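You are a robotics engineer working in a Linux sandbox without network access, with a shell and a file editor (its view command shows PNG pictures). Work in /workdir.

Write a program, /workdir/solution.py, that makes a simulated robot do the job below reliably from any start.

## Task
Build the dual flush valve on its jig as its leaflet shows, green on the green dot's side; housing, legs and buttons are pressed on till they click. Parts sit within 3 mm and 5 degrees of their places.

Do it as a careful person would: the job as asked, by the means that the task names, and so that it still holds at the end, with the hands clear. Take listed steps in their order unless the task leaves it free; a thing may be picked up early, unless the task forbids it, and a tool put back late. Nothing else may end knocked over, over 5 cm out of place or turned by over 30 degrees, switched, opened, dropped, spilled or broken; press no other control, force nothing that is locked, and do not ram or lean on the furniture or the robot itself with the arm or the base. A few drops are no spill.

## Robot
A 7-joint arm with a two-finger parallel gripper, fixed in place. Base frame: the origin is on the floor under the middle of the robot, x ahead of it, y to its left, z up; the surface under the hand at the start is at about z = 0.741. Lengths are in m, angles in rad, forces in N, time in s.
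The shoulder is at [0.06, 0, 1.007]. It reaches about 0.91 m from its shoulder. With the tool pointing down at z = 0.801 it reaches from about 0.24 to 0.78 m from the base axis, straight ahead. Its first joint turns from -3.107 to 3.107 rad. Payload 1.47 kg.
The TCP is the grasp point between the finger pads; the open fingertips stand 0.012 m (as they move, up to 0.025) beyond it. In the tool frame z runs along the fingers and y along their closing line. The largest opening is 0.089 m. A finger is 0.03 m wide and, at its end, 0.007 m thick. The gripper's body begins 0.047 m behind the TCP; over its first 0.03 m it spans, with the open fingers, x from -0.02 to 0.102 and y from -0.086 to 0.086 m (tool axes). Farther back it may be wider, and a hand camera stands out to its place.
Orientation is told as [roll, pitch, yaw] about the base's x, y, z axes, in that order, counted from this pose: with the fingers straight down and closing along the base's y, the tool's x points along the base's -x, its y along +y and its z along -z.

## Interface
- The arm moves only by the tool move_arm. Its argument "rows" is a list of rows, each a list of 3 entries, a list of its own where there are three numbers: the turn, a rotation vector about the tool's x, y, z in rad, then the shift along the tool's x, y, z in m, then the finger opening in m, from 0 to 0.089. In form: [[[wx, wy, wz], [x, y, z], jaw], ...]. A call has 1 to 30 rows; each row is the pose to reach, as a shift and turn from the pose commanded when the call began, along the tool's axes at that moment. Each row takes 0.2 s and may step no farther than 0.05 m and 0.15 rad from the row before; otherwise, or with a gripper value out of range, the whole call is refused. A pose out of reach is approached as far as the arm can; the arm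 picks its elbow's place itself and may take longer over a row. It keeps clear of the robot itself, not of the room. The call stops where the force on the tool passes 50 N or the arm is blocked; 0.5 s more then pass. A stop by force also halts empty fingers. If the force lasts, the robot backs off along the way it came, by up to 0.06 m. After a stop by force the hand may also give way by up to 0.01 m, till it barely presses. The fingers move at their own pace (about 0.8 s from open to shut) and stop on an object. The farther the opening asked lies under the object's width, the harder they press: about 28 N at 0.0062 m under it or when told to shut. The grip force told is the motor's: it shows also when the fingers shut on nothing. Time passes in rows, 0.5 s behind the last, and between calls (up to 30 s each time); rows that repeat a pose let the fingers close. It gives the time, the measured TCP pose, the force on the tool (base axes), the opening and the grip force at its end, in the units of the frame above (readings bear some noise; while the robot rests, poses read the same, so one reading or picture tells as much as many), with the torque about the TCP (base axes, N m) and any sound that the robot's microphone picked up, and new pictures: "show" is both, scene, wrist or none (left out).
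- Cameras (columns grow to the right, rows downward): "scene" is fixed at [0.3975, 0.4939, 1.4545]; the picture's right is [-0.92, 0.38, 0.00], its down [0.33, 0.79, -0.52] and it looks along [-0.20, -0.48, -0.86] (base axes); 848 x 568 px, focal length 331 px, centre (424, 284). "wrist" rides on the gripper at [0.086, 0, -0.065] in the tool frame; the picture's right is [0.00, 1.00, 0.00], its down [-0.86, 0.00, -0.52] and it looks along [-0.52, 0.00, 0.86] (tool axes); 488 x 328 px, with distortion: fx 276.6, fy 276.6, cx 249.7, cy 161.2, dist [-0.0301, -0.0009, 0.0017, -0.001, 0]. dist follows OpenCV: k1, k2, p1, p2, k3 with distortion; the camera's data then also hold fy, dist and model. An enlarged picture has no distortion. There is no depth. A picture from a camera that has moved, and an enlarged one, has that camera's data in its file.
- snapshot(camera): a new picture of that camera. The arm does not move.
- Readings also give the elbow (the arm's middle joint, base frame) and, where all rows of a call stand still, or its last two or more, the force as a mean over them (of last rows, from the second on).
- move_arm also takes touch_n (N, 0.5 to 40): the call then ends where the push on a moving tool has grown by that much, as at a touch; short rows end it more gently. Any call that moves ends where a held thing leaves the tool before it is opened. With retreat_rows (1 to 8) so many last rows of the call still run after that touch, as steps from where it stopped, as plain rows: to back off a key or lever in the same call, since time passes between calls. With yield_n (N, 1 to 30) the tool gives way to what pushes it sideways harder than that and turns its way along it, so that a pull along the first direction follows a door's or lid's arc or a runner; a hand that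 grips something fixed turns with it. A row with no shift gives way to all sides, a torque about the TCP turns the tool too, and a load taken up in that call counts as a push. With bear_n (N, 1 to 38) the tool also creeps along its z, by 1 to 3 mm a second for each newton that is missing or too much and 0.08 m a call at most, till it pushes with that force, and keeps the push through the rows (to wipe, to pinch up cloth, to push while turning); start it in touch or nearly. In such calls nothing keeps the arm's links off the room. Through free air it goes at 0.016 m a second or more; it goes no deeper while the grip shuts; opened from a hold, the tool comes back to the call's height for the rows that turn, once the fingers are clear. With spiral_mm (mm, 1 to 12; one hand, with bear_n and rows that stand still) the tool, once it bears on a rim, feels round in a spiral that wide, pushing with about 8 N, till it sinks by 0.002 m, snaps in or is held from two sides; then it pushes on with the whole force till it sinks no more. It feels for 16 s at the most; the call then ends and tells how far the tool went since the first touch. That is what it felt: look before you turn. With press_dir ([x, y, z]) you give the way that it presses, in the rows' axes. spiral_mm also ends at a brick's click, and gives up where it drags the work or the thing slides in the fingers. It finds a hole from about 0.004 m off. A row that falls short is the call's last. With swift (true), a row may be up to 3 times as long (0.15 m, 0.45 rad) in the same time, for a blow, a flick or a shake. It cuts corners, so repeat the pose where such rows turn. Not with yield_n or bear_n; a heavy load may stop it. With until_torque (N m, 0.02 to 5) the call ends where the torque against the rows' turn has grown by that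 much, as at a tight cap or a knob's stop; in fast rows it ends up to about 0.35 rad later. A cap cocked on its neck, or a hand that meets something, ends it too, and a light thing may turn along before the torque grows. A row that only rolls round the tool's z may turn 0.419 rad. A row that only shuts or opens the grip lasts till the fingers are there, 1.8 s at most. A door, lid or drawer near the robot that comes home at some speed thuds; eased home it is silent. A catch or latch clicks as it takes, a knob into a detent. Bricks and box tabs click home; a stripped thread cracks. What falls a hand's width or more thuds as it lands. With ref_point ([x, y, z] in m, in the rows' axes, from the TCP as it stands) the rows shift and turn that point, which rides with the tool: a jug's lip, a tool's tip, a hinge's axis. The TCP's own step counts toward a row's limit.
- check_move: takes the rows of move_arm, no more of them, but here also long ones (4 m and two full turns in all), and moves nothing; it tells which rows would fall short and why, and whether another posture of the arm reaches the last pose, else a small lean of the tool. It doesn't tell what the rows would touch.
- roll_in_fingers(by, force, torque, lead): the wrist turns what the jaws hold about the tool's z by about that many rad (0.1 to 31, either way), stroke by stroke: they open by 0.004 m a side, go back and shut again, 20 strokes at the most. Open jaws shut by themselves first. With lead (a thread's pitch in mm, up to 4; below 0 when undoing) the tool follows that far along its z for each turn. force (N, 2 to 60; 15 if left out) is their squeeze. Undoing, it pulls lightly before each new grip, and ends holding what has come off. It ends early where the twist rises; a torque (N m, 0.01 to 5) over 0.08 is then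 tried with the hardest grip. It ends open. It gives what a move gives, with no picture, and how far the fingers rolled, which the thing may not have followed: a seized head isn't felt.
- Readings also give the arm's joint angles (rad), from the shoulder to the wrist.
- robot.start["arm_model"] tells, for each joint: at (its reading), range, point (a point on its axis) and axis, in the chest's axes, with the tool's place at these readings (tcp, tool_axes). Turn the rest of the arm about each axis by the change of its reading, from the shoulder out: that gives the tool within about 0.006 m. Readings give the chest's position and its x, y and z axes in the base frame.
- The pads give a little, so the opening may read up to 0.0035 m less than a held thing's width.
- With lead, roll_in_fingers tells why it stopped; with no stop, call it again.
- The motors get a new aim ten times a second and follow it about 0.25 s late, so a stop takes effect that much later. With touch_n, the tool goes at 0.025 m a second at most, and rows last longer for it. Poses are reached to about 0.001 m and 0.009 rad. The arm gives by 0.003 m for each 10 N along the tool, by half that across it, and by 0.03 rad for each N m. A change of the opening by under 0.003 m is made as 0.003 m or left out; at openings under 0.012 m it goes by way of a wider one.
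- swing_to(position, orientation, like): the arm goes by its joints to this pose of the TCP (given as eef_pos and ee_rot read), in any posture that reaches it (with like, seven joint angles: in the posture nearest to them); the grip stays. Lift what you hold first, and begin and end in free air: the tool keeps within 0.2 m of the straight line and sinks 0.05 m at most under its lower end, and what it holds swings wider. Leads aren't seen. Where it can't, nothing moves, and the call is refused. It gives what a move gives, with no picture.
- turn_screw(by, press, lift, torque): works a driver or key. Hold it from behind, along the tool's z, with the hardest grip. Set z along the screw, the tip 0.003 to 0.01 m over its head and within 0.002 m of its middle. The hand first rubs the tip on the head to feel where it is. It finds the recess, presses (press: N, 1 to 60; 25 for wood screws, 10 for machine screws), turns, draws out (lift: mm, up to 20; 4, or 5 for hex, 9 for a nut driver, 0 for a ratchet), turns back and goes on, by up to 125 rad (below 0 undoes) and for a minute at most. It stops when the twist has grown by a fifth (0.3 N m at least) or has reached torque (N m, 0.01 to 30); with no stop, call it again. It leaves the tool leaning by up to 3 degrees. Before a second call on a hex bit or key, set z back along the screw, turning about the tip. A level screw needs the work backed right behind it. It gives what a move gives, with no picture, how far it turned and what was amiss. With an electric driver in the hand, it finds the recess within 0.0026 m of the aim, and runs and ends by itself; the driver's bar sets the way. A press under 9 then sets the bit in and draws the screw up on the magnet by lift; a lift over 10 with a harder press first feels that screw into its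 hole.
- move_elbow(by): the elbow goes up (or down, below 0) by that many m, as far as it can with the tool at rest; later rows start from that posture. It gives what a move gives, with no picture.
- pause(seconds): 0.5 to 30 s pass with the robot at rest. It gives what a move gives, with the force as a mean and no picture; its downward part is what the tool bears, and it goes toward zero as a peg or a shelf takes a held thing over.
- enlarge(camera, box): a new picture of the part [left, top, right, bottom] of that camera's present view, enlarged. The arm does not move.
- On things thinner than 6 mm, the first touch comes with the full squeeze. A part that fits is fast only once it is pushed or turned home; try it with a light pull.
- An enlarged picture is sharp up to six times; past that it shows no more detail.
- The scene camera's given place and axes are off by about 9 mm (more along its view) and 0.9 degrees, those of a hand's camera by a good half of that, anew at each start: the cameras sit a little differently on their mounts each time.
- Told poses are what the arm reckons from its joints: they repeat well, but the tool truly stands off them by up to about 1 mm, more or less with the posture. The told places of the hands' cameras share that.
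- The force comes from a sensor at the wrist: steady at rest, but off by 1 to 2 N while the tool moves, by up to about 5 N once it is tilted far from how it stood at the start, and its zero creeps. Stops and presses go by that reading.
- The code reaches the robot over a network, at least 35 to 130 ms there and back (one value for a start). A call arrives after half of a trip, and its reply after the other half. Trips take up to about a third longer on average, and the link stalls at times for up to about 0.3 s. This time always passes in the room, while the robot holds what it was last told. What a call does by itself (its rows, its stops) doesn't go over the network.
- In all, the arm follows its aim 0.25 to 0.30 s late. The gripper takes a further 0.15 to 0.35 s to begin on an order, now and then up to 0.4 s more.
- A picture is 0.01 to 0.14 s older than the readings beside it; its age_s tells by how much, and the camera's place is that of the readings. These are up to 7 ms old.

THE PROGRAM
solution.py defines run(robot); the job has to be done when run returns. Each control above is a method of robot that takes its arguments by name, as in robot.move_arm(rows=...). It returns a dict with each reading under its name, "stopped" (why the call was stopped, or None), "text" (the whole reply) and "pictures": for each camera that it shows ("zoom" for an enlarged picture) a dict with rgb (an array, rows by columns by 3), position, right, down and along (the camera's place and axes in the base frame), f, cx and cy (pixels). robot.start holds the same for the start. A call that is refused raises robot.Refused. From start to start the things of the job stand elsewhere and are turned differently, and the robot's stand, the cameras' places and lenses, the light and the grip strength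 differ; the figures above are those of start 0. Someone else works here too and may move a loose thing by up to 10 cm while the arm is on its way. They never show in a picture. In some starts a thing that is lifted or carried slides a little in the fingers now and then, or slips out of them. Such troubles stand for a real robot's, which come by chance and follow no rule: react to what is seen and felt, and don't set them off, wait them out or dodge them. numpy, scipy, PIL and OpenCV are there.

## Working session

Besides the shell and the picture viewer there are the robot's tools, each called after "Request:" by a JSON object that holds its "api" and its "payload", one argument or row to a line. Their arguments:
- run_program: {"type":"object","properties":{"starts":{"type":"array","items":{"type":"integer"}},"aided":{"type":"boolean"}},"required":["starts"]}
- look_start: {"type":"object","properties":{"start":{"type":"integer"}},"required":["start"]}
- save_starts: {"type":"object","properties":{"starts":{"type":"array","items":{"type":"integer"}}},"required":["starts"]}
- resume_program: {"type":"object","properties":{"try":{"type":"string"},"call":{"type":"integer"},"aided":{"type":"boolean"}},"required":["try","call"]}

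Start 0 reads:
time_s: 0.0
eef_pos: [0.232, 0.3456, 1.0521]
ee_rot: [-0.002, 0.0, -0.002]
wrist_force: [0.0, 0.0, 0.0]
ft_torque: [0.0, 0.0, 0.0]
grip_width: 0.0887
grasp_force: 0.1
joint angles: [1.093, -0.314, 0.016, 2.117, 0.003, 1.342, -2.035]
elbow: [0.0411, -0.0361, 1.302]
chest position: [0.0001, 0.0, 1.0068]
chest axes: [[1.0, -0.0004, 0.0], [0.0004, 1.0, 0.0], [0.0, 0.0, 1.0]]
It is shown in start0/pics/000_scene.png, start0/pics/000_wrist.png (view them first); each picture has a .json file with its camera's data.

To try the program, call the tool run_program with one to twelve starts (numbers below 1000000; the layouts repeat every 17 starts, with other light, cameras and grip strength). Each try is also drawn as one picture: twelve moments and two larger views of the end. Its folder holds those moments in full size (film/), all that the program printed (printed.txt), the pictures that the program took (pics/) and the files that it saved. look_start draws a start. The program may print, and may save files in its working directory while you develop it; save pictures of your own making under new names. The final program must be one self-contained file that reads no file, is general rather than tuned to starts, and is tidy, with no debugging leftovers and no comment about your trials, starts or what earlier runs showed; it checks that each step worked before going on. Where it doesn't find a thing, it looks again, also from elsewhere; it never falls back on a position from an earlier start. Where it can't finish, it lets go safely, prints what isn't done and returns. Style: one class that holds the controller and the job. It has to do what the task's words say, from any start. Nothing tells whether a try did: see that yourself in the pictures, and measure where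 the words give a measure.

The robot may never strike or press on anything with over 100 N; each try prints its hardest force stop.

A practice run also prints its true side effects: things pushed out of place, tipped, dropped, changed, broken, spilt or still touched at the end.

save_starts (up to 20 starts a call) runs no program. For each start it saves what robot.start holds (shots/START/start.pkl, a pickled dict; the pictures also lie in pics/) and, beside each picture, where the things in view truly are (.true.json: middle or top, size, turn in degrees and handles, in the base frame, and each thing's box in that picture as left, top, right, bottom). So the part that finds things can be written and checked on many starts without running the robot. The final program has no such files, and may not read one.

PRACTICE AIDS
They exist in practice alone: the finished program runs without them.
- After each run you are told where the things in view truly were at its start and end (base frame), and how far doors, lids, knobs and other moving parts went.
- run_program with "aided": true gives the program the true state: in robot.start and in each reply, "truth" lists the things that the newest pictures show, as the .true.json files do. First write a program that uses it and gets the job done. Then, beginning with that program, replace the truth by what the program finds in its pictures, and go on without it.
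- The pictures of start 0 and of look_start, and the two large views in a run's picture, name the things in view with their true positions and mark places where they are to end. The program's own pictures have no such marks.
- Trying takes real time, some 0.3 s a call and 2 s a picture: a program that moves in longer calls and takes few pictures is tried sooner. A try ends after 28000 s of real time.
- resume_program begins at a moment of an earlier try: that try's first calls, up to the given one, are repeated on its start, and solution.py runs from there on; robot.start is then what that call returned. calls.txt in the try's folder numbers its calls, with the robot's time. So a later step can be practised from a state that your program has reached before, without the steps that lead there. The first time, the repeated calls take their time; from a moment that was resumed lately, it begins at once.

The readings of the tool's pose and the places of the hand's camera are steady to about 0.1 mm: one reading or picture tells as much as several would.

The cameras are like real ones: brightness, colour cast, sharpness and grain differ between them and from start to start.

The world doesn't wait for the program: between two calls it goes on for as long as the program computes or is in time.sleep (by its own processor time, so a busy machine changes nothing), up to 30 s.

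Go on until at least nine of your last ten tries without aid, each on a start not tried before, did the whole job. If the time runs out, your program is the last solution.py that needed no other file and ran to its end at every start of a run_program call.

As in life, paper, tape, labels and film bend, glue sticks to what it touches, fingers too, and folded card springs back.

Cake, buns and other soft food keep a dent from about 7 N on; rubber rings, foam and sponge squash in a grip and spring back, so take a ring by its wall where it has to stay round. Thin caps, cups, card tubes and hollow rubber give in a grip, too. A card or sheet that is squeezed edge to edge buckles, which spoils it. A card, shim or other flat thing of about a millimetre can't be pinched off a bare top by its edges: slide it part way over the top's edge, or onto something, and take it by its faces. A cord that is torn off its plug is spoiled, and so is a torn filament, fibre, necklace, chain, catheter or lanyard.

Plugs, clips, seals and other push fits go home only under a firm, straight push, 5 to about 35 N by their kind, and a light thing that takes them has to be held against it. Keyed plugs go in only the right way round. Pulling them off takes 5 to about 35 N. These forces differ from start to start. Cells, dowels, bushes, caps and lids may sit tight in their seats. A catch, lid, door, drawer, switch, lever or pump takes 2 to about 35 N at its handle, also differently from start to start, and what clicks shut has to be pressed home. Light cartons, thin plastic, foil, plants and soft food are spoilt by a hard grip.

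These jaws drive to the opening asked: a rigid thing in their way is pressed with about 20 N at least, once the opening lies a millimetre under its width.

```bash
cd /workdir && ls -laR . | head -50 && cat start0/pics/*.json; nproc; free -g; python3 -c "import cv2, scipy, numpy; print(cv2.__version__, scipy.__version__, numpy.__version__)"
```

```text
.:
total 16
drwxr-xr-x  4 agent agent 4096 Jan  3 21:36 .
drwxr-xr-x 22 root  root  4096 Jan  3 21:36 ..
drwxr-xr-x  2 agent agent 4096 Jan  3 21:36 pics
drwxr-xr-x  3 agent agent 4096 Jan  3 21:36 start0

./pics:
total 8
drwxr-xr-x 2 agent agent 4096 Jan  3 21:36 .
drwxr-xr-x 4 agent agent 4096 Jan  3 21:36 ..

./start0:
total 12
drwxr-xr-x 3 agent agent 4096 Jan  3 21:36 .
drwxr-xr-x 4 agent agent 4096 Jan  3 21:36 ..
drwxr-xr-x 2 agent agent 4096 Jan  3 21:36 pics

./start0/pics:
total 960
drwxr-xr-x 2 agent agent   4096 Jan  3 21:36 .
drwxr-xr-x 3 agent agent   4096 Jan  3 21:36 ..
-rw-r--r-- 1 agent agent    196 Jan  1  1970 000_scene.json
-rw-r--r-- 1 agent agent 739631 Jan  1  1970 000_scene.png
-rw-r--r-- 1 agent agent    273 Jan  1  1970 000_wrist.json
-rw-r--r-- 1 agent agent 222865 Jan  1  1970 000_wrist.png
{"position": [0.3975, 0.4939, 1.4545], "right": [-0.9249, 0.3803, 0.0], "down": [0.3255, 0.7917, -0.517], "along": [-0.1966, -0.4781, -0.856], "f": 330.9, "cx": 424.0, "cy": 284.0, "age_s": 0.116}{"position": [0.1461, 0.3465, 1.1169], "right": [0.0012, 1.0, -0.0017], "down": [0.8554, -0.0002, 0.518], "along": [0.518, -0.002, -0.8554], "f": 276.6, "cx": 249.7, "cy": 161.2, "fy": 276.6, "dist": [-0.0301, -0.0009, 0.0017, -0.001, 0], "model": "radial", "age_s": 0.034}2
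               total        used        free      shared  buff/cache   available
Mem:               3           0           3           0           0           3
Swap:              0           0           0
4.12.0 1.16.1 2.3.5
```

View /workdir/start0/pics/000_scene.png

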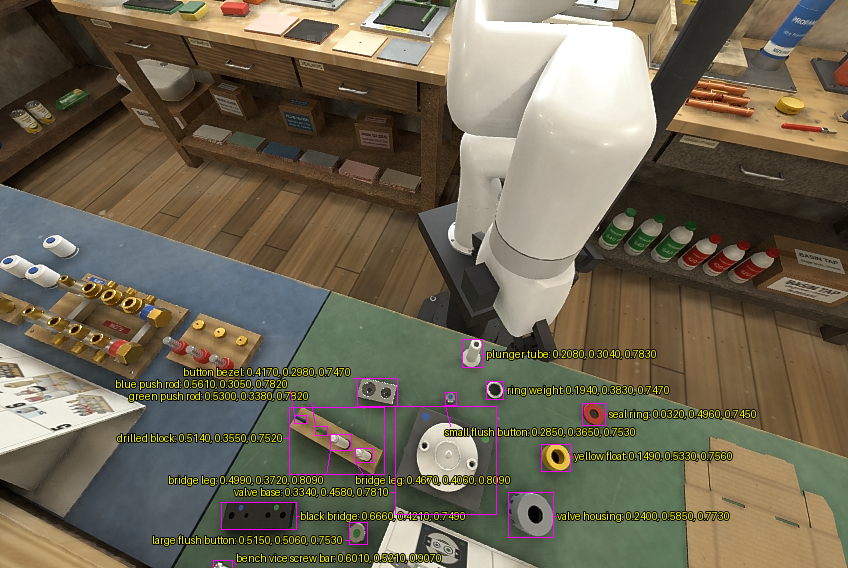

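View /workdir/start0/pics/000_wrist.png

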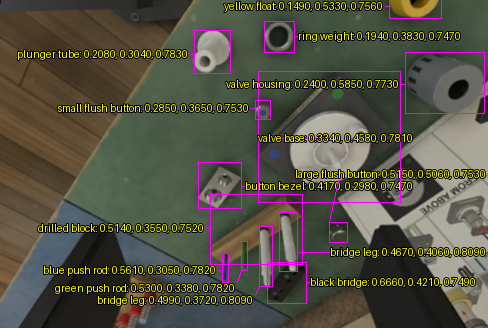

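Request:
{"api": "save_starts", "payload": {
  "starts": [0,1,2,3,4,5,6,7,8,9,10,11,12,13,14,15,16]
}}

```text
shots/0: start.pkl, pics/000_scene.true.json, pics/000_wrist.true.json
shots/1: start.pkl, pics/000_scene.true.json, pics/000_wrist.true.json
shots/2: start.pkl, pics/000_scene.true.json, pics/000_wrist.true.json
shots/3: start.pkl, pics/000_scene.true.json, pics/000_wrist.true.json
shots/4: start.pkl, pics/000_scene.true.json, pics/000_wrist.true.json
shots/5: start.pkl, pics/000_scene.true.json, pics/000_wrist.true.json
shots/6: start.pkl, pics/000_scene.true.json, pics/000_wrist.true.json
shots/7: start.pkl, pics/000_scene.true.json, pics/000_wrist.true.json
shots/8: start.pkl, pics/000_scene.true.json, pics/000_wrist.true.json
shots/9: start.pkl, pics/000_scene.true.json, pics/000_wrist.true.json
shots/10: start.pkl, pics/000_scene.true.json, pics/000_wrist.true.json
shots/11: start.pkl, pics/000_scene.true.json, pics/000_wrist.true.json
shots/12: start.pkl, pics/000_scene.true.json, pics/000_wrist.true.json
shots/13: start.pkl, pics/000_scene.true.json, pics/000_wrist.true.json
shots/14: start.pkl, pics/000_scene.true.json, pics/000_wrist.true.json
shots/15: start.pkl, pics/000_scene.true.json, pics/000_wrist.true.json
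shots/16: start.pkl, pics/000_scene.true.json, pics/000_wrist.true.json
```

```bash
cd /workdir && ls shots/0 shots/0/pics; cat shots/0/pics/000_scene.true.json; echo; python3 -c "
import pickle
s=pickle.load(open('shots/0/start.pkl','rb'))
for k,v in s.items():
    if k!='pictures': print(k,v)
for k,v in s['pictures'].items(): print(k,{a:(b if a!='rgb' else b.shape) for a,b in v.items()})
"
```

```text
shots/0:
pics
start.pkl

shots/0/pics:
000_scene.json
000_scene.png
000_scene.true.json
000_wrist.json
000_wrist.png
000_wrist.true.json
{"time_s": 0.0, "things": [{"name": "seal ring", "centre": [0.032, 0.496, 0.745], "size": [0.039, 0.039, 0.008], "yaw": -77.0, "tilt": 0, "foot_top_z": [0.741, 0.749], "box": [582, 403, 605, 425]}, {"name": "plunger tube", "centre": [0.208, 0.304, 0.783], "size": [0.039, 0.039, 0.085], "yaw": 24.0, "tilt": 0, "foot_top_z": [0.741, 0.826], "box": [462, 339, 482, 367]}, {"name": "yellow float", "centre": [0.149, 0.533, 0.756], "size": [0.041, 0.041, 0.03], "yaw": -125.0, "tilt": 0, "foot_top_z": [0.741, 0.771], "box": [541, 444, 570, 471]}, {"name": "ring weight", "centre": [0.194, 0.383, 0.747], "size": [0.033, 0.033, 0.012], "yaw": -28.0, "tilt": 0, "foot_top_z": [0.741, 0.753], "box": [486, 381, 503, 399]}, {"name": "black bridge", "centre": [0.666, 0.421, 0.749], "size": [0.112, 0.036, 0.016], "yaw": -21.0, "tilt": 0, "foot_top_z": [0.741, 0.757], "box": [221, 502, 296, 529]}, {"name": "green push rod", "centre": [0.53, 0.338, 0.782], "size": [0.008, 0.008, 0.073], "yaw": -47.0, "tilt": 0, "foot_top_z": [0.746, 0.819], "box": [315, 426, 327, 435]}, {"name": "blue push rod", "centre": [0.561, 0.305, 0.782], "size": [0.006, 0.006, 0.073], "yaw": -47.0, "tilt": 0, "foot_top_z": [0.746, 0.819], "box": [294, 415, 306, 423]}, {"name": "button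 bezel", "centre": [0.417, 0.298, 0.747], "size": [0.074, 0.038, 0.013], "yaw": 146.0, "tilt": 0, "foot_top_z": [0.741, 0.754], "box": [357, 378, 397, 406]}, {"name": "valve housing", "centre": [0.24, 0.585, 0.773], "size": [0.055, 0.055, 0.065], "yaw": -54.0, "tilt": 0, "foot_top_z": [0.741, 0.806], "box": [508, 492, 553, 537]}, {"name": "bridge leg", "centre": [0.467, 0.406, 0.809], "size": [0.018, 0.018, 0.12], "yaw": -47.0, "tilt": 0, "foot_top_z": [0.749, 0.869], "box": [355, 448, 372, 462]}, {"name": "bridge leg", "centre": [0.499, 0.372, 0.809], "size": [0.018, 0.018, 0.12], "yaw": -47.0, "tilt": 0, "foot_top_z": [0.749, 0.869], "box": [330, 434, 351, 450]}, {"name": "large flush button", "centre": [0.515, 0.506, 0.753], "size": [0.027, 0.027, 0.024], "yaw": 168.0, "tilt": 0, "foot_top_z": [0.741, 0.765], "box": [349, 522, 367, 544]}, {"name": "small flush button", "centre": [0.285, 0.365, 0.753], "size": [0.02, 0.02, 0.024], "yaw": 104.0, "tilt": 0, "foot_top_z": [0.741, 0.765], "box": [445, 392, 456, 405]}, {"name": "valve base", "centre": [0.334, 0.458, 0.781], "size": [0.15, 0.13, 0.08], "yaw": -41.0, "tilt": 0, "foot_top_z": [0.741, 0.821], "box": [395, 406, 496, 514]}, {"name": "drilled block", "centre": [0.514, 0.355, 0.752], "size": [0.18, 0.04, 0.023], "yaw": -47.0, "tilt": 0, "foot_top_z": [0.741, 0.764], "box": [289, 407, 384, 474]}, {"name": "bench vice screw bar", "centre": [0.601, 0.521, 0.907], "handles": [[0.6, 0.52, 0.907]], "moves": "turns", "axis": [-0.66, -0.76, 0.0], "pivot": [0.611, 0.533, 0.907], "now": 0.0, "shut_open": [0.0, 200.0], "box": [213, 560, 232, 568]}]}
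stopped None
text time_s: 0.0
eef_pos: [0.232, 0.3456, 1.0521]
ee_rot: [-0.002, 0.0, -0.002]
wrist_force: [0.0, 0.0, 0.0]
ft_torque: [0.0, 0.0, 0.0]
grip_width: 0.0887
grasp_force: 0.1
joint angles: [1.093, -0.314, 0.016, 2.117, 0.003, 1.342, -2.035]
elbow: [0.0411, -0.0361, 1.302]
chest position: [0.0001, 0.0, 1.0068]
chest axes: [[1.0, -0.0004, 0.0], [0.0004, 1.0, 0.0], [0.0, 0.0, 1.0]]
time_s 0.0
eef_pos [0.232, 0.3456, 1.0521]
ee_rot [-0.002, 0.0, -0.002]
wrist_force [0.0, 0.0, 0.0]
ft_torque [0.0, 0.0, 0.0]
grip_width 0.0887
grasp_force 0.1
joint angles [1.093, -0.314, 0.016, 2.117, 0.003, 1.342, -2.035]
elbow [0.0411, -0.0361, 1.302]
chest position [0.0001, 0.0, 1.0068]
chest axes [[1.0, -0.0004, 0.0], [0.0004, 1.0, 0.0], [0.0, 0.0, 1.0]]
arm_model {'at': [1.09205, -0.31468, 0.01484, 2.11621, 0.00419, 1.34163, -2.03575], 'range': [[-3.05433, 3.05433], [-2.02458, 2.05949], [-3.05433, 3.05433], [-0.05236, 3.15905], [-3.05433, 3.05433], [-1.65806, 3.10669], [-3.05433, 3.05433]], 'point': [[0.06, 0.0, 0.0], [0.06, 0.0, 0.0], [0.0182, -0.0805, 0.2786], [0.0405, -0.0358, 0.2949], [0.1979, 0.2781, 0.2919], [0.1979, 0.2781, 0.2919], [0.232, 0.3458, 0.1948]], 'axis': [[0.0, 0.0, 1.0], [-0.8875, 0.4607, 0.0], [-0.1426, -0.2747, 0.9509], [-0.894, 0.4481, -0.0046], [0.4372, 0.8698, -0.2288], [-0.8936, 0.449, -0.0005], [-0.0002, -0.0017, -1.0]], 'slides': [False, False, False, False, False, False, False], 'tcp': [0.232, 0.3456, 0.045], 'tool_axes': [[-1.0, 0.0007, 0.0002], [0.0007, 1.0, -0.0017], [-0.0002, -0.0017, -1.0]]}
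scene {'position': array([0.3975, 0.4939, 1.4545]), 'right': array([-0.9249,  0.3803,  0.    ]), 'down': array([ 0.3255,  0.7917, -0.517 ]), 'along': array([-0.1966, -0.4781, -0.856 ]), 'f': 330.9, 'cx': 424.0, 'cy': 284.0, 'age_s': 0.116, 'rgb': (568, 848, 3)}
wrist {'position': array([0.1461, 0.3465, 1.1169]), 'right': array([ 0.0012,  1.    , -0.0017]), 'down': array([ 8.554e-01, -2.000e-04,  5.180e-01]), 'along': array([ 0.518 , -0.002 , -0.8554]), 'f': 276.6, 'cx': 249.7, 'cy': 161.2, 'fy': 276.6, 'dist': array([-0.0301, -0.0009,  0.0017, -0.001 ,  0.    ]), 'model': 'radial', 'age_s': 0.034, 'rgb': (328, 488, 3)}
```

View /workdir/shots/0/pics/000_scene.png

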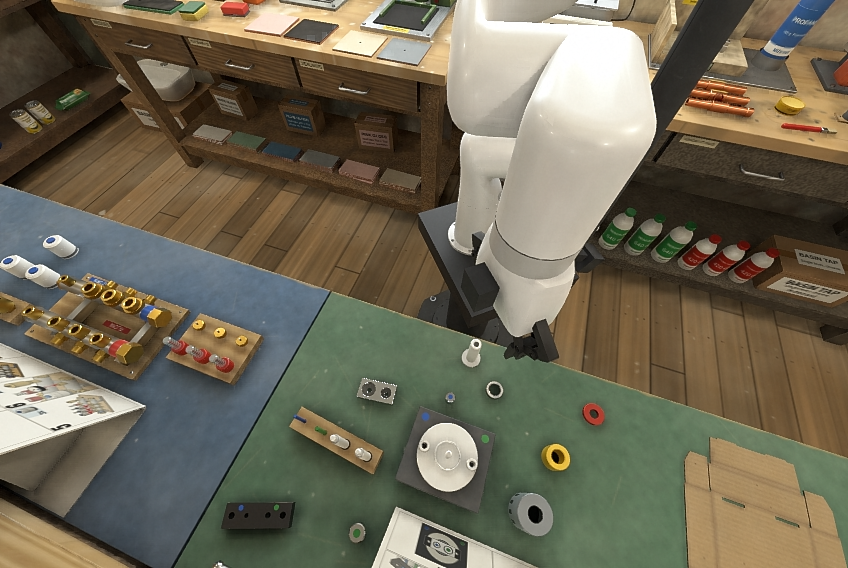

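```bash
cd /workdir && mkdir -p dev && python3 -c "
from PIL import Image
for n,rng in enumerate([range(1,5),range(5,9),range(9,13),range(13,17)]):
    M=Image.new('RGB',(848*2,568*2))
    for i,s in enumerate(rng):
        M.paste(Image.open(f'shots/{s}/pics/000_scene.png'),((i%2)*848,(i//2)*568))
    M.save(f'dev/m{n}.png')
import pickle,json
for s in range(17):
    d=pickle.load(open(f'shots/{s}/start.pkl','rb'))
    p=d['pictures']
    print(s,d['eef_pos'],d['ee_rot'],d['joint angles'],d['chest position'],p['scene']['position'],p['scene']['f'],p['scene']['rgb'].shape,p['wrist']['f'],p['wrist']['rgb'].shape, p['wrist']['position']-d['eef_pos'])
"
```

```text
0 [0.232, 0.3456, 1.0521] [-0.002, 0.0, -0.002] [1.093, -0.314, 0.016, 2.117, 0.003, 1.342, -2.035] [0.0001, 0.0, 1.0068] [0.3975 0.4939 1.4545] 330.9 (568, 848, 3) 276.6 (328, 488, 3) [-0.0859  0.0009  0.0648]
1 [0.397, 0.049, 1.0685] [0.0, 0.0, -0.002] [1.412, -0.859, -0.819, 2.152, -0.588, 1.644, -2.388] [0.0001, -0.0001, 1.0071] [0.057  0.5001 1.4581] 361.4 (568, 848, 3) 276.6 (328, 488, 3) [-0.086   0.0009  0.0649]
2 [0.4085, 0.2176, 1.0809] [0.0, -0.002, 0.0] [1.22, -0.281, -0.565, 1.955, -0.15, 1.426, -2.449] [-0.0001, -0.0001, 1.007] [ 0.2234 -0.6415  1.4467] 328.5 (568, 848, 3) 276.6 (328, 488, 3) [-0.0862  0.0003  0.0649]
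3 [0.2027, 0.4871, 1.0049] [0.0, 0.0, 0.0] [1.279, 0.105, 0.007, 1.806, -0.002, 1.23, -1.855] [-0.0, -0.0001, 1.007] [ 0.2168 -0.49    1.4635] 381.0 (568, 848, 3) 276.6 (328, 488, 3) [-0.0862  0.0008  0.0647]
4 [0.0153, 0.5154, 1.007] [0.0, 0.0, 0.0] [1.651, 0.138, 0.007, 1.759, -0.002, 1.244, -1.484] [-0.0, -0.0002, 1.0069] [0.3976 0.6482 1.4426] 331.0 (568, 848, 3) 276.6 (328, 488, 3) [-0.0863  0.0008  0.0649]
5 [0.4757, 0.2435, 0.9872] [0.0, 0.0, -0.002] [0.407, 0.028, 0.126, 1.951, -0.003, 1.162, -2.608] [0.0001, -0.0001, 1.007] [0.0583 0.6478 1.2889] 400.8 (568, 848, 3) 276.6 (328, 488, 3) [-0.0864  0.001   0.0648]
6 [0.455, -0.0855, 1.015] [0.0, 0.0, 0.0] [-1.709, -0.829, 1.1, 2.105, 0.717, 1.515, 2.309] [0.0, 0.0001, 1.007] [0.0584 0.6445 1.2973] 422.2 (568, 848, 3) 276.6 (328, 488, 3) [-0.086   0.0006  0.0651]
7 [0.3707, 0.1258, 1.0894] [0.0, 0.0, 0.002] [1.222, -0.618, -0.59, 2.129, -0.328, 1.548, -2.412] [-0.0001, 0.0001, 1.0071] [ 0.2179 -0.6421  1.4622] 322.3 (568, 848, 3) 276.6 (328, 488, 3) [-0.0839  0.0005  0.0615]
8 [0.0255, 0.4388, 1.0599] [0.0, 0.0, 0.0] [1.648, -0.134, 0.002, 1.922, 0.0, 1.354, -1.492] [-0.0002, -0.0, 1.0069] [0.3946 0.4978 1.4527] 296.7 (568, 848, 3) 276.6 (328, 488, 3) [-0.0861  0.0007  0.0649]
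9 [0.3863, 0.318, 1.0618] [0.0, 0.0, 0.002] [0.77, -0.08, 0.002, 1.859, 0.0, 1.365, -2.37] [0.0, 0.0, 1.007] [0.054  0.494  1.3042] 319.1 (568, 848, 3) 276.6 (328, 488, 3) [-0.086   0.0006  0.0651]
10 [0.3937, 0.0374, 1.0837] [-0.001, 0.0, -0.004] [1.391, -0.866, -0.794, 2.115, -0.579, 1.693, -2.409] [0.0001, 0.0001, 1.0069] [0.2186 0.6424 1.4626] 403.2 (568, 848, 3) 276.6 (328, 488, 3) [-0.0863  0.0014  0.0652]
11 [0.4503, 0.0484, 1.0872] [-0.002, 0.0, -0.002] [1.473, -0.66, -0.958, 1.957, -0.527, 1.6, -2.525] [0.0001, -0.0001, 1.007] [0.2192 0.6432 1.4611] 306.3 (568, 848, 3) 276.6 (328, 488, 3) [-0.086   0.0013  0.0648]
12 [0.4235, 0.2407, 1.0767] [0.0, 0.0, 0.002] [0.637, -0.145, -0.047, 1.885, -0.007, 1.403, -2.552] [-0.0002, 0.0001, 1.0071] [0.2252 0.4957 1.2986] 291.5 (568, 848, 3) 276.6 (328, 488, 3) [-0.0862  0.0009  0.0651]
13 [0.2182, 0.3909, 1.0864] [0.0, 0.004, -0.009] [1.162, -0.192, 0.019, 1.902, 0.007, 1.431, -1.953] [0.0001, 0.0, 1.0071] [ 0.4065 -0.4892  1.3042] 391.8 (568, 848, 3) 276.6 (328, 488, 3) [-0.0858  0.0012  0.0653]
14 [0.1776, 0.3234, 1.0775] [0.002, 0.0, 0.0] [1.241, -0.456, -0.016, 2.161, -0.007, 1.436, -1.913] [-0.0002, 0.0001, 1.007] [ 0.4029 -0.6386  1.3011] 424.0 (568, 848, 3) 276.6 (328, 488, 3) [-0.0863  0.0005  0.0652]
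15 [0.2311, 0.3234, 1.0491] [-0.002, 0.002, -0.001] [1.098, -0.382, -0.012, 2.182, -0.003, 1.346, -2.053] [-0.0001, 0.0001, 1.0071] [0.0506 0.643  1.2872] 324.2 (568, 848, 3) 276.6 (328, 488, 3) [-0.0859  0.0011  0.0655]
16 [0.3113, 0.3798, 1.0053] [0.0, 0.0, 0.0] [0.981, -0.07, 0.005, 2.009, 0.0, 1.204, -2.155] [-0.0, -0.0, 1.007] [ 0.4025 -0.4895  1.2967] 355.1 (568, 848, 3) 276.6 (328, 488, 3) [-0.0863  0.0009  0.0651]
```

View /workdir/dev/m0.png

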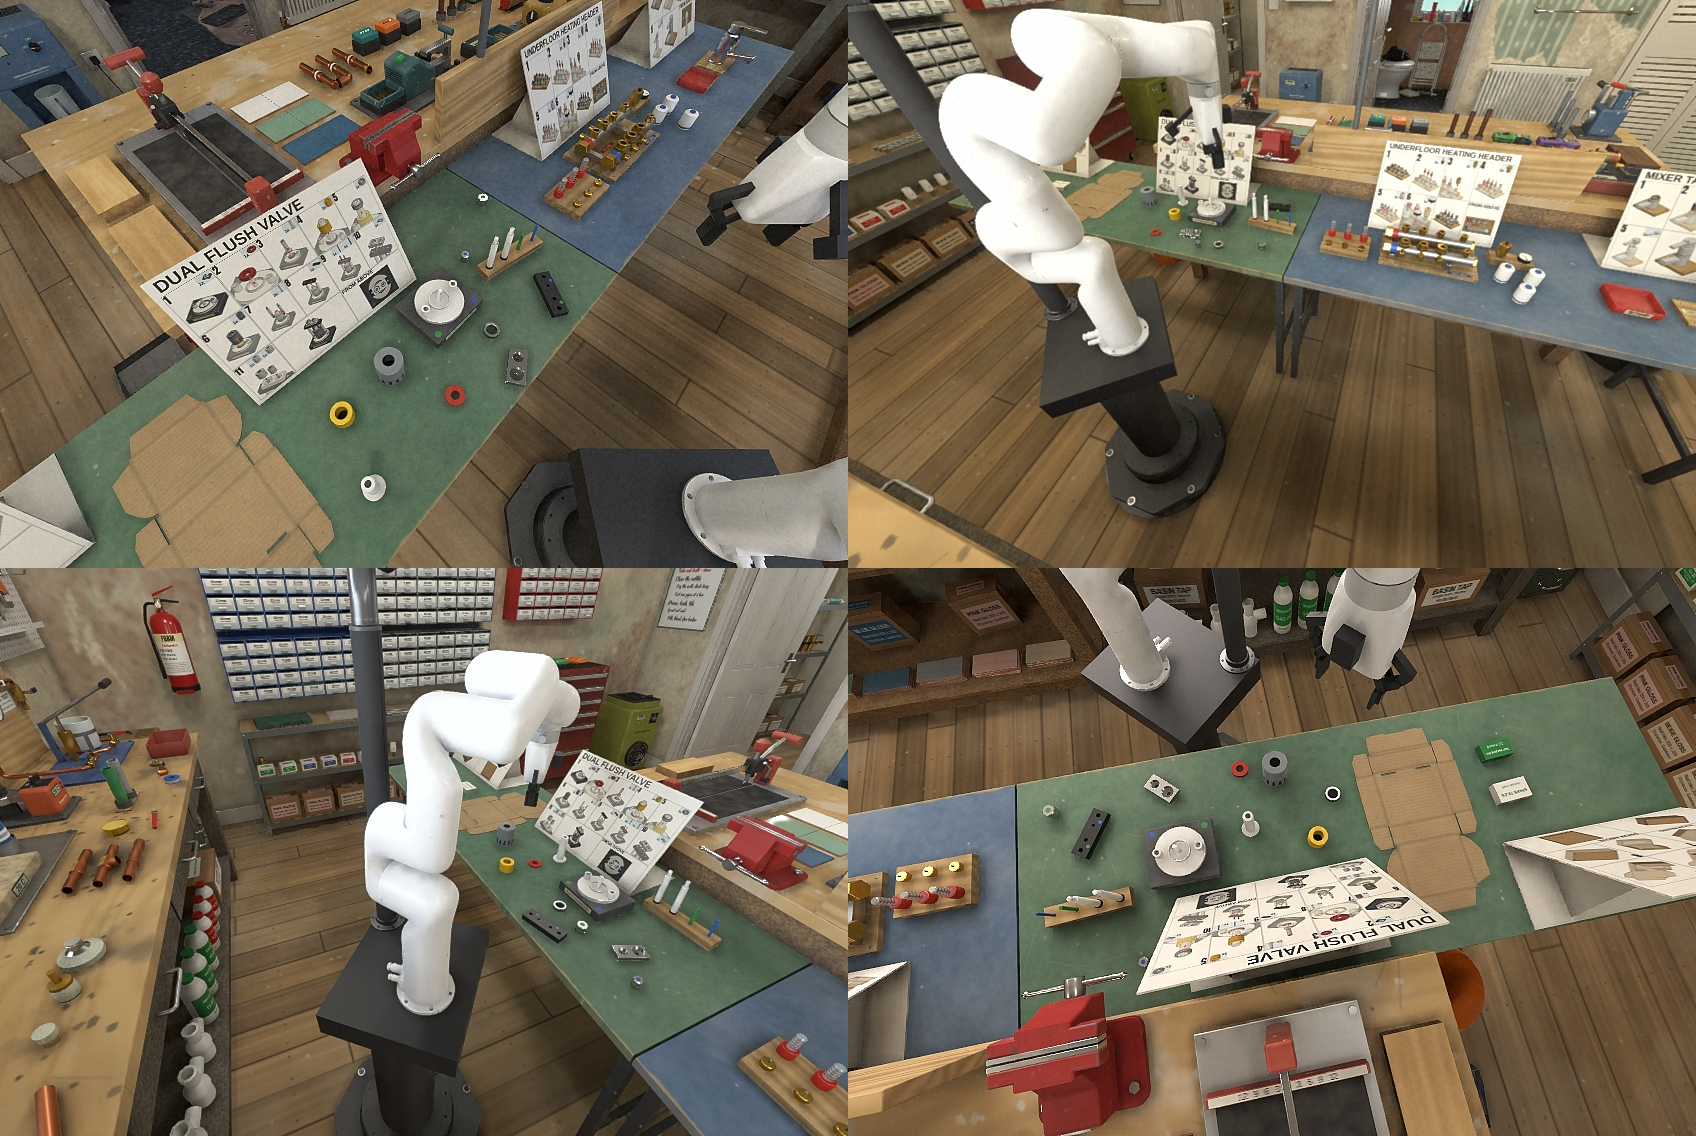

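View /workdir/dev/m1.png

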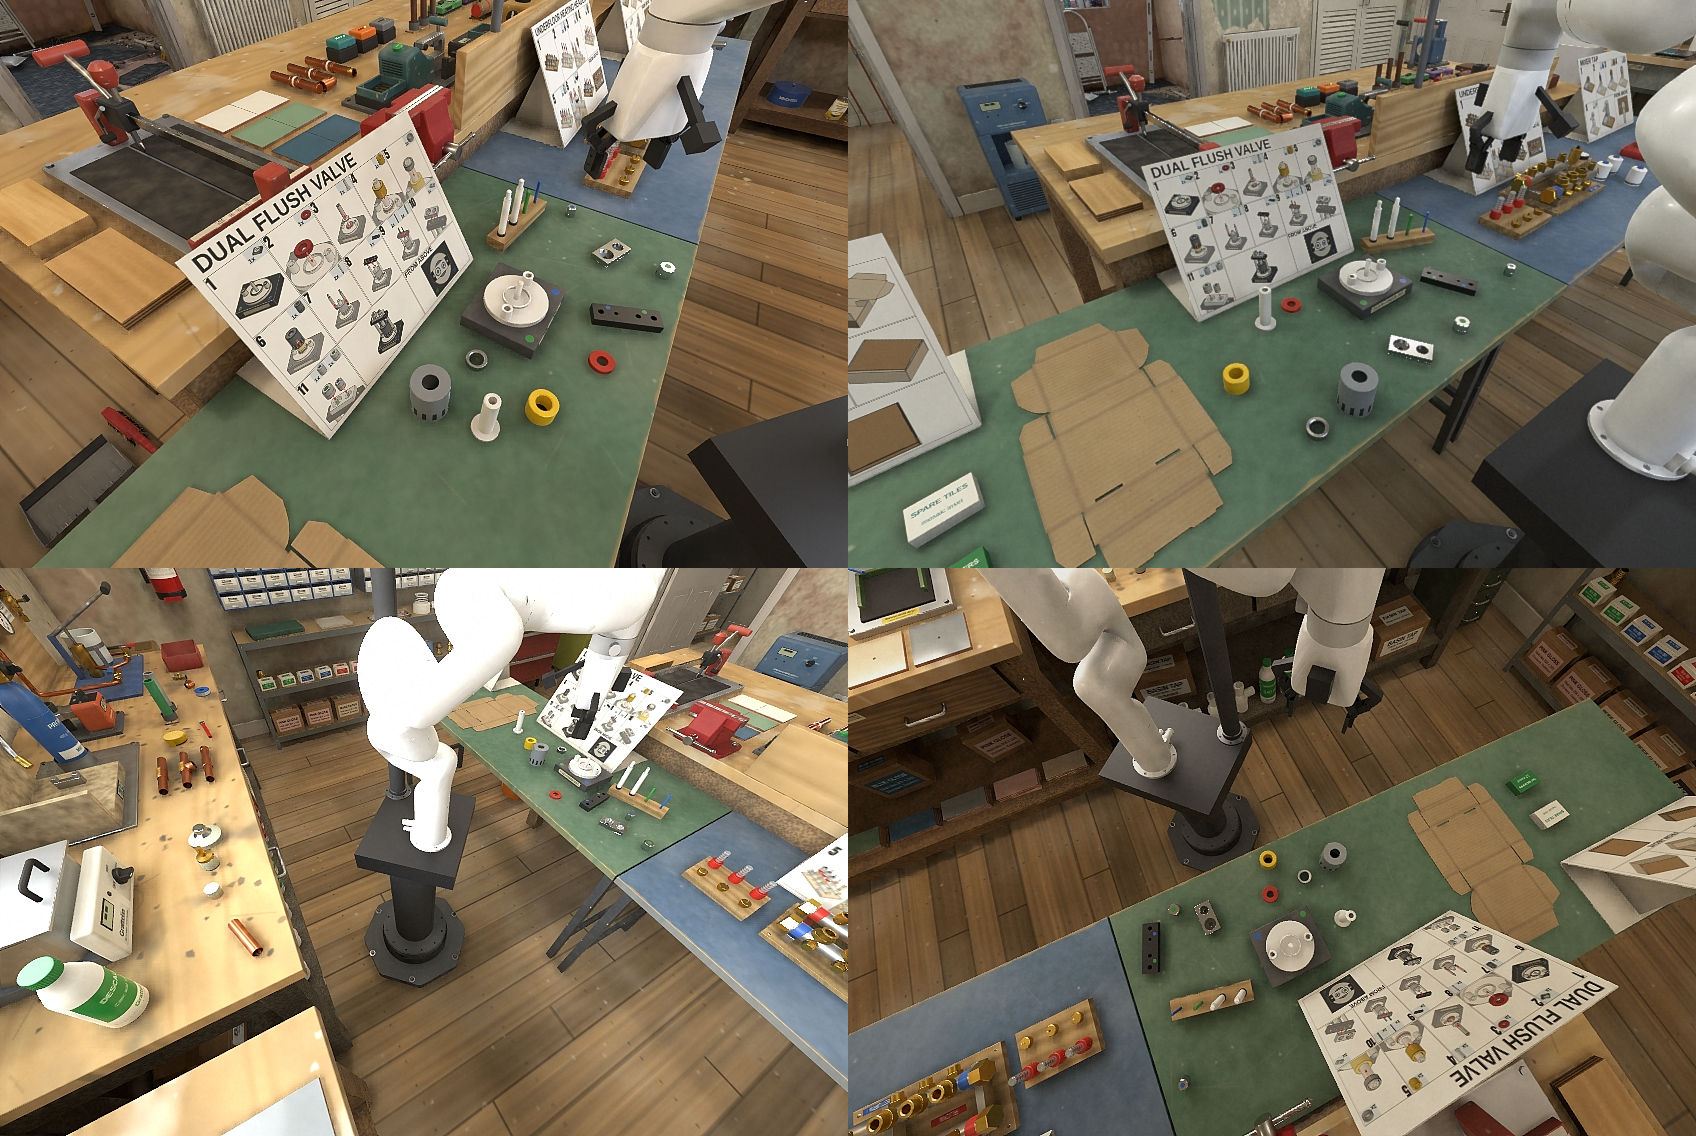

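```bash
cd /workdir && cat > dev/tab.py <<'E'
import json,numpy as np
for s in range(17):
    T={}
    for c in ('scene','wrist'):
        for t in json.load(open(f'shots/{s}/pics/000_{c}.true.json'))['things']:
            T[(t['name'],tuple(t.get('centre',t.get('top',[0,0,0]))))]=t
    b=[t for t in T.values() if t['name']=='valve base'][0]
    print(s,'base',b['centre'],b['yaw'],len(T))
    a=np.radians(b['yaw']);R=np.array([[np.cos(a),np.sin(a)],[-np.sin(a),np.cos(a)]])
    o=[]
    for t in T.values():
        if t is b: continue
        d=R@(np.array(t['centre'][:2])-b['centre'][:2])
        o.append(f"{t['name'].replace(' ','')[:9]}({d[0]*1000:.0f},{d[1]*1000:.0f};r{np.hypot(t['centre'][0]-.06,t['centre'][1]):.2f})")
    print('   ',' '.join(o))
E
python3 dev/tab.py
python3 - <<'E'
import json
S={}
for s in range(17):
    for c in ('scene','wrist'):
        for t in json.load(open(f'/workdir/shots/{s}/pics/000_{c}.true.json'))['things']:
            S.setdefault(t['name'],set()).add((tuple(t.get('size',[])),tuple(t.get('foot_top_z',[])),t.get('tilt')))
for k,v in S.items(): print(k,v)
E
cat > solution.py <<'E'
def run(robot):
    for box in ([290,115,520,330],[290,150,400,240],[370,130,480,220],[310,200,420,290],[390,180,510,290],[320,240,440,325]):
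        r=robot.enlarge(camera='scene',box=box)
        print(r['pictures']['zoom']['rgb'].shape,{k:v for k,v in r['pictures']['zoom'].items() if k!='rgb'}, r['text'])
E
```

```text
0 base [0.334, 0.458, 0.781] -41.0 16
    sealring(-253,-169;r0.50) plungertu(6,-199;r0.34) yellowflo(-189,-65;r0.54) ringweigh(-56,-148;r0.41) blackbrid(275,190;r0.74) greenpush(227,38;r0.58) bluepushr(272,33;r0.59) buttonbez(168,-66;r0.47) valvehous(-154,34;r0.61) bridgeleg(134,48;r0.57) bridgeleg(181,43;r0.58) largeflus(105,155;r0.68) smallflus(24,-102;r0.43) drilledbl(203,40;r0.58) benchvice(160,223;r0.75)
seal ring {((0.039, 0.039, 0.008), (0.744, 0.752), 0), ((0.039, 0.039, 0.008), (0.739, 0.747), 0), ((0.039, 0.039, 0.008), (0.748, 0.756), 0), ((0.039, 0.039, 0.008), (0.731, 0.739), 0), ((0.039, 0.039, 0.008), (0.746, 0.754), 0), ((0.039, 0.039, 0.008), (0.747, 0.755), 0), ((0.039, 0.039, 0.008), (0.741, 0.749), 0), ((0.039, 0.039, 0.008), (0.73, 0.738), 0), ((0.039, 0.039, 0.008), (0.75, 0.758), 0), ((0.039, 0.039, 0.008), (0.745, 0.753), 0), ((0.039, 0.039, 0.008), (0.734, 0.742), 0), ((0.039, 0.039, 0.008), (0.74, 0.748), 0), ((0.039, 0.039, 0.008), (0.733, 0.741), 0)}
plunger tube {((0.039, 0.039, 0.085), (0.73, 0.815), 0), ((0.039, 0.039, 0.085), (0.747, 0.832), 0), ((0.039, 0.039, 0.085), (0.734, 0.819), 0), ((0.039, 0.039, 0.085), (0.741, 0.826), 0), ((0.039, 0.039, 0.085), (0.74, 0.825), 0), ((0.039, 0.039, 0.085), (0.744, 0.829), 0), ((0.039, 0.039, 0.085), (0.746, 0.831), 0), ((0.039, 0.039, 0.085), (0.733, 0.818), 0), ((0.039, 0.039, 0.085), (0.739, 0.824), 0), ((0.039, 0.039, 0.085), (0.745, 0.83), 0), ((0.039, 0.039, 0.085), (0.75, 0.835), 0), ((0.039, 0.039, 0.085), (0.731, 0.816), 0), ((0.039, 0.039, 0.085), (0.748, 0.833), 0)}
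yellow float {((0.041, 0.041, 0.03), (0.739, 0.769), 0), ((0.041, 0.041, 0.03), (0.73, 0.76), 0), ((0.041, 0.041, 0.03), (0.741, 0.771), 0), ((0.041, 0.041, 0.03), (0.747, 0.777), 0), ((0.041, 0.041, 0.03), (0.748, 0.778), 0), ((0.041, 0.041, 0.03), (0.731, 0.761), 0), ((0.041, 0.041, 0.03), (0.74, 0.77), 0), ((0.041, 0.041, 0.03), (0.745, 0.775), 0), ((0.041, 0.041, 0.03), (0.734, 0.764), 0), ((0.041, 0.041, 0.03), (0.746, 0.776), 0), ((0.041, 0.041, 0.03), (0.75, 0.78), 0), ((0.041, 0.041, 0.03), (0.744, 0.774), 0), ((0.041, 0.041, 0.03), (0.733, 0.763), 0)}
ring weight {((0.033, 0.033, 0.012), (0.744, 0.756), 0), ((0.033, 0.033, 0.012), (0.733, 0.745), 0), ((0.033, 0.033, 0.012), (0.75, 0.762), 0), ((0.033, 0.033, 0.012), (0.731, 0.743), 0), ((0.033, 0.033, 0.012), (0.748, 0.76), 0), ((0.033, 0.033, 0.012), (0.746, 0.758), 0), ((0.033, 0.033, 0.012), (0.747, 0.759), 0), ((0.033, 0.033, 0.012), (0.741, 0.753), 0), ((0.033, 0.033, 0.012), (0.73, 0.742), 0), ((0.033, 0.033, 0.012), (0.745, 0.757), 0), ((0.033, 0.033, 0.012), (0.734, 0.746), 0), ((0.033, 0.033, 0.012), (0.739, 0.751), 0), ((0.033, 0.033, 0.012), (0.74, 0.752), 0)}
black bridge {((0.112, 0.036, 0.016), (0.744, 0.76), 0), ((0.112, 0.036, 0.016), (0.73, 0.746), 0), ((0.112, 0.036, 0.016), (0.747, 0.763), 0), ((0.112, 0.036, 0.016), (0.75, 0.766), 0), ((0.112, 0.036, 0.016), (0.731, 0.747), 0), ((0.112, 0.036, 0.016), (0.734, 0.75), 0), ((0.112, 0.036, 0.016), (0.748, 0.764), 0), ((0.112, 0.036, 0.016), (0.741, 0.757), 0), ((0.112, 0.036, 0.016), (0.74, 0.756), 0), ((0.112, 0.036, 0.016), (0.733, 0.749), 0), ((0.112, 0.036, 0.016), (0.739, 0.755), 0), ((0.112, 0.036, 0.016), (0.745, 0.761), 0), ((0.112, 0.036, 0.016), (0.746, 0.762), 0)}
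green push rod {((0.008, 0.008, 0.073), (0.751, 0.824), 0), ((0.008, 0.008, 0.073), (0.735, 0.808), 0), ((0.008, 0.008, 0.073), (0.755, 0.828), 0), ((0.008, 0.008, 0.073), (0.738, 0.811), 0), ((0.008, 0.008, 0.073), (0.744, 0.817), 0), ((0.008, 0.008, 0.073), (0.746, 0.819), 0), ((0.008, 0.008, 0.073), (0.75, 0.823), 0), ((0.008, 0.008, 0.073), (0.736, 0.809), 0), ((0.008, 0.008, 0.073), (0.745, 0.818), 0), ((0.008, 0.008, 0.073), (0.749, 0.822), 0), ((0.008, 0.008, 0.073), (0.752, 0.825), 0), ((0.008, 0.008, 0.073), (0.753, 0.826), 0), ((0.008, 0.008, 0.073), (0.739, 0.812), 0)}
blue push rod {((0.006, 0.006, 0.073), (0.753, 0.826), 0), ((0.006, 0.006, 0.073), (0.752, 0.825), 0), ((0.006, 0.006, 0.073), (0.745, 0.818), 0), ((0.006, 0.006, 0.073), (0.751, 0.824), 0), ((0.006, 0.006, 0.073), (0.755, 0.828), 0), ((0.006, 0.006, 0.073), (0.738, 0.811), 0), ((0.006, 0.006, 0.073), (0.744, 0.817), 0), ((0.006, 0.006, 0.073), (0.75, 0.823), 0), ((0.006, 0.006, 0.073), (0.746, 0.819), 0), ((0.006, 0.006, 0.073), (0.735, 0.808), 0), ((0.006, 0.006, 0.073), (0.749, 0.822), 0), ((0.006, 0.006, 0.073), (0.739, 0.812), 0), ((0.006, 0.006, 0.073), (0.736, 0.809), 0)}
button bezel {((0.074, 0.038, 0.013), (0.746, 0.759), 0), ((0.074, 0.038, 0.013), (0.741, 0.754), 0), ((0.074, 0.038, 0.013), (0.748, 0.761), 0), ((0.074, 0.038, 0.013), (0.734, 0.747), 0), ((0.074, 0.038, 0.013), (0.739, 0.752), 0), ((0.074, 0.038, 0.013), (0.74, 0.753), 0), ((0.074, 0.038, 0.013), (0.745, 0.758), 0), ((0.074, 0.038, 0.013), (0.733, 0.746), 0), ((0.074, 0.038, 0.013), (0.73, 0.743), 0), ((0.074, 0.038, 0.013), (0.744, 0.757), 0), ((0.074, 0.038, 0.013), (0.747, 0.76), 0), ((0.074, 0.038, 0.013), (0.75, 0.763), 0), ((0.074, 0.038, 0.013), (0.731, 0.744), 0)}
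valve housing {((0.055, 0.055, 0.065), (0.731, 0.796), 0), ((0.055, 0.055, 0.065), (0.744, 0.809), 0), ((0.055, 0.055, 0.065), (0.733, 0.798), 0), ((0.055, 0.055, 0.065), (0.75, 0.815), 0), ((0.055, 0.055, 0.065), (0.74, 0.805), 0), ((0.055, 0.055, 0.065), (0.746, 0.811), 0), ((0.055, 0.055, 0.065), (0.741, 0.806), 0), ((0.055, 0.055, 0.065), (0.73, 0.795), 0), ((0.055, 0.055, 0.065), (0.747, 0.812), 0), ((0.055, 0.055, 0.065), (0.745, 0.81), 0), ((0.055, 0.055, 0.065), (0.734, 0.799), 0), ((0.055, 0.055, 0.065), (0.739, 0.804), 0), ((0.055, 0.055, 0.065), (0.748, 0.813), 0)}
bridge leg {((0.018, 0.018, 0.12), (0.756, 0.876), 0), ((0.018, 0.018, 0.12), (0.739, 0.859), 0), ((0.018, 0.018, 0.12), (0.738, 0.858), 0), ((0.018, 0.018, 0.12), (0.758, 0.878), 0), ((0.018, 0.018, 0.12), (0.749, 0.869), 0), ((0.018, 0.018, 0.12), (0.753, 0.873), 0), ((0.018, 0.018, 0.12), (0.748, 0.868), 0), ((0.018, 0.018, 0.12), (0.747, 0.867), 0), ((0.018, 0.018, 0.12), (0.754, 0.874), 0), ((0.018, 0.018, 0.12), (0.752, 0.872), 0), ((0.018, 0.018, 0.12), (0.755, 0.875), 0), ((0.018, 0.018, 0.12), (0.742, 0.862), 0), ((0.018, 0.018, 0.12), (0.741, 0.861), 0)}
large flush button {((0.027, 0.027, 0.024), (0.734, 0.758), 0), ((0.027, 0.027, 0.024), (0.733, 0.757), 0), ((0.027, 0.027, 0.024), (0.747, 0.771), 0), ((0.027, 0.027, 0.024), (0.739, 0.763), 0), ((0.027, 0.027, 0.024), (0.74, 0.764), 0), ((0.027, 0.027, 0.024), (0.731, 0.755), 0), ((0.027, 0.027, 0.024), (0.75, 0.774), 0), ((0.027, 0.027, 0.024), (0.741, 0.765), 0), ((0.027, 0.027, 0.024), (0.744, 0.768), 0), ((0.027, 0.027, 0.024), (0.73, 0.754), 0), ((0.027, 0.027, 0.024), (0.748, 0.772), 0), ((0.027, 0.027, 0.024), (0.745, 0.769), 0), ((0.027, 0.027, 0.024), (0.746, 0.77), 0)}
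small flush button {((0.02, 0.02, 0.024), (0.731, 0.755), 0), ((0.02, 0.02, 0.024), (0.748, 0.772), 0), ((0.02, 0.02, 0.024), (0.746, 0.77), 0), ((0.02, 0.02, 0.024), (0.74, 0.764), 0), ((0.02, 0.02, 0.024), (0.741, 0.765), 0), ((0.02, 0.02, 0.024), (0.73, 0.754), 0), ((0.02, 0.02, 0.024), (0.747, 0.771), 0), ((0.02, 0.02, 0.024), (0.733, 0.757), 0), ((0.02, 0.02, 0.024), (0.75, 0.774), 0), ((0.02, 0.02, 0.024), (0.745, 0.769), 0), ((0.02, 0.02, 0.024), (0.734, 0.758), 0), ((0.02, 0.02, 0.024), (0.744, 0.768), 0), ((0.02, 0.02, 0.024), (0.739, 0.763), 0)}
valve base {((0.15, 0.13, 0.08), (0.74, 0.82), 0), ((0.15, 0.13, 0.08), (0.746, 0.826), 0), ((0.15, 0.13, 0.08), (0.741, 0.821), 0), ((0.15, 0.13, 0.08), (0.731, 0.811), 0), ((0.15, 0.13, 0.08), (0.733, 0.813), 0), ((0.15, 0.13, 0.08), (0.739, 0.819), 0), ((0.15, 0.13, 0.08), (0.75, 0.83), 0), ((0.15, 0.13, 0.08), (0.745, 0.825), 0), ((0.15, 0.13, 0.08), (0.734, 0.814), 0)}
drilled block {((0.18, 0.04, 0.023), (0.734, 0.757), 0), ((0.18, 0.04, 0.023), (0.744, 0.767), 0), ((0.18, 0.04, 0.023), (0.733, 0.756), 0), ((0.18, 0.04, 0.023), (0.731, 0.754), 0), ((0.18, 0.04, 0.023), (0.74, 0.763), 0), ((0.18, 0.04, 0.023), (0.741, 0.764), 0), ((0.18, 0.04, 0.023), (0.745, 0.768), 0)}
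bench vice screw bar {((), (), None)}
leaflet {((0.42, 0.193, 0.265), (0.739, 1.004), 0), ((0.42, 0.193, 0.265), (0.746, 1.011), 0), ((0.42, 0.193, 0.265), (0.75, 1.015), 0)}
brown spares box right front ear {((), (), None)}
brown spares box right side {((), (), None)}
brown spares box wall top {((), (), None)}
valve insert {((0.022, 0.022, 0.036), (0.752, 0.788), 0), ((0.022, 0.022, 0.036), (0.753, 0.789), 0)}
flow meter {((0.026, 0.026, 0.072), (0.753, 0.825), 0)}Traceback (most recent call last):
  File "/workdir/dev/tab.py", line 7, in <module>
    b=[t for t in T.values() if t['name']=='valve base'][0]
      ~~~~~~~~~~~~~~~~~~~~~~~~~~~~~~~~~~~~~~~~~~~~~~~~~~^^^
IndexError: list index out of range
```

Request:
{"api": "run_program", "payload": {
  "starts": [6],
  "aided": true
}}

```text
start 6: the program ran to its end; ended at 0 s after 6 calls; force stops 0; side effects: none; picture: runs/002_start6/film.png
truly, at the start (base frame, m): seal ring middle [0.578, 0.254, 0.744], turned -9.0 degrees; plunger tube middle [0.564, 0.325, 0.783], turned 88.0 degrees; yellow float middle [0.467, 0.443, 0.755], turned 140.0 degrees; ring weight middle [0.326, 0.385, 0.746], turned -165.0 degrees; black bridge middle [0.454, -0.071, 0.748], turned -151.0 degrees; green push rod middle [0.622, -0.119, 0.782], turned -106.0 degrees; blue push rod middle [0.609, -0.164, 0.782], turned -106.0 degrees; button bezel middle [0.362, 0.148, 0.747], turned -143.0 degrees; valve housing middle [0.333, 0.305, 0.773], turned -53.0 degrees; bridge leg middle [0.646, -0.031, 0.808], turned -106.0 degrees; bridge leg middle [0.634, -0.075, 0.808], turned -106.0 degrees; large flush button middle [0.349, 0.027, 0.752], turned -9.0 degrees; small flush button middle [0.405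, -0.212, 0.752], turned 37.0 degrees; drilled block middle [0.628, -0.097, 0.752], turned -106.0 degrees; valve base middle [0.537, 0.096, 0.78], turned -86.0 degrees; bench vice screw bar middle [0.77, -0.05, 0.906], turned to 0.0 degrees (shut 0.0, open 200.0)
truly, at the end (base frame, m): seal ring middle [0.578, 0.254, 0.744], turned -9.0 degrees; plunger tube middle [0.564, 0.325, 0.783], turned 88.0 degrees; yellow float middle [0.467, 0.443, 0.755], turned 140.0 degrees; ring weight middle [0.326, 0.385, 0.746], turned -165.0 degrees; black bridge middle [0.454, -0.071, 0.748], turned -151.0 degrees; green push rod middle [0.622, -0.119, 0.782], turned -106.0 degrees; blue push rod middle [0.609, -0.164, 0.782], turned -106.0 degrees; button bezel middle [0.362, 0.148, 0.747], turned -143.0 degrees; valve housing middle [0.333, 0.305, 0.773], turned -53.0 degrees; bridge leg middle [0.646, -0.031, 0.808], turned -106.0 degrees; bridge leg middle [0.634, -0.075, 0.808], turned -106.0 degrees; large flush button middle [0.349, 0.027, 0.752], turned -9.0 degrees; small flush button middle [0.405, -0.212, 0.752], turned 37.0 degrees; drilled block middle [0.628, -0.097, 0.752], turned -106.0 degrees; valve base middle [0.537, 0.096, 0.78], turned -86.0 degrees; bench vice screw bar middle [0.77, -0.05, 0.906], turned to 0.0 degrees (shut 0.0, open 200.0)
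truly, parts that move: bench vice screw bar turns from 0 (shut) to 200 (open) degrees: 0 at the start, 0 to 0 on the way, 0 at the end
(568, 848, 3) {'position': array([0.0584, 0.6445, 1.2973]), 'right': array([-0.5515, -0.8342,  0.    ]), 'down': array([-0.515 ,  0.3405, -0.7866]), 'along': array([ 0.6562, -0.4338, -0.6174]), 'f': 1115.5, 'cx': 474.2, 'cy': 446.5, 'age_s': 0.025} 2.64 times; it has an f, cx and cy of its own
(568, 848, 3) {'position': array([0.0584, 0.6445, 1.2973]), 'right': array([-0.5515, -0.8342,  0.    ]), 'down': array([-0.515 ,  0.3405, -0.7866]), 'along': array([ 0.6562, -0.4338, -0.6174]), 'f': 2664.8, 'cx': 922.6, 'cy': 845.7, 'age_s': 0.029} 6.31 times; it has an f, cx and cy of its own
(568, 848, 3) {'position': array([0.0584, 0.6445, 1.2973]), 'right': array([-0.5515, -0.8342,  0.    ]), 'down': array([-0.515 ,  0.3405, -0.7866]), 'along': array([ 0.6562, -0.4338, -0.6174]), 'f': 2664.8, 'cx': 417.7, 'cy': 971.9, 'age_s': 0.052} 6.31 times; it has an f, cx and cy of its own
(568, 848, 3) {'position': array([0.0584, 0.6445, 1.2973]), 'right': array([-0.5515, -0.8342,  0.    ]), 'down': array([-0.515 ,  0.3405, -0.7866]), 'along': array([ 0.6562, -0.4338, -0.6174]), 'f': 2664.8, 'cx': 796.4, 'cy': 530.1, 'age_s': 0.055} 6.31 times; it has an f, cx and cy of its own
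(568, 848, 3) {'position': array([0.0584, 0.6445, 1.2973]), 'right': array([-0.5515, -0.8342,  0.    ]), 'down': array([-0.515 ,  0.3405, -0.7866]), 'along': array([ 0.6562, -0.4338, -0.6174]), 'f': 2180.3, 'cx': 289.7, 'cy': 537.0, 'age_s': 0.035} 5.16 times; it has an f, cx and cy of its own
(568, 848, 3) {'position': array([0.0584, 0.6445, 1.2973]), 'right': array([-0.5515, -0.8342,  0.    ]), 'down': array([-0.515 ,  0.3405, -0.7866]), 'along': array([ 0.6562, -0.4338, -0.6174]), 'f': 2821.5, 'cx': 718.0, 'cy': 294.0, 'age_s': 0.048} 6.68 times; it has an f, cx and cy of its own
```

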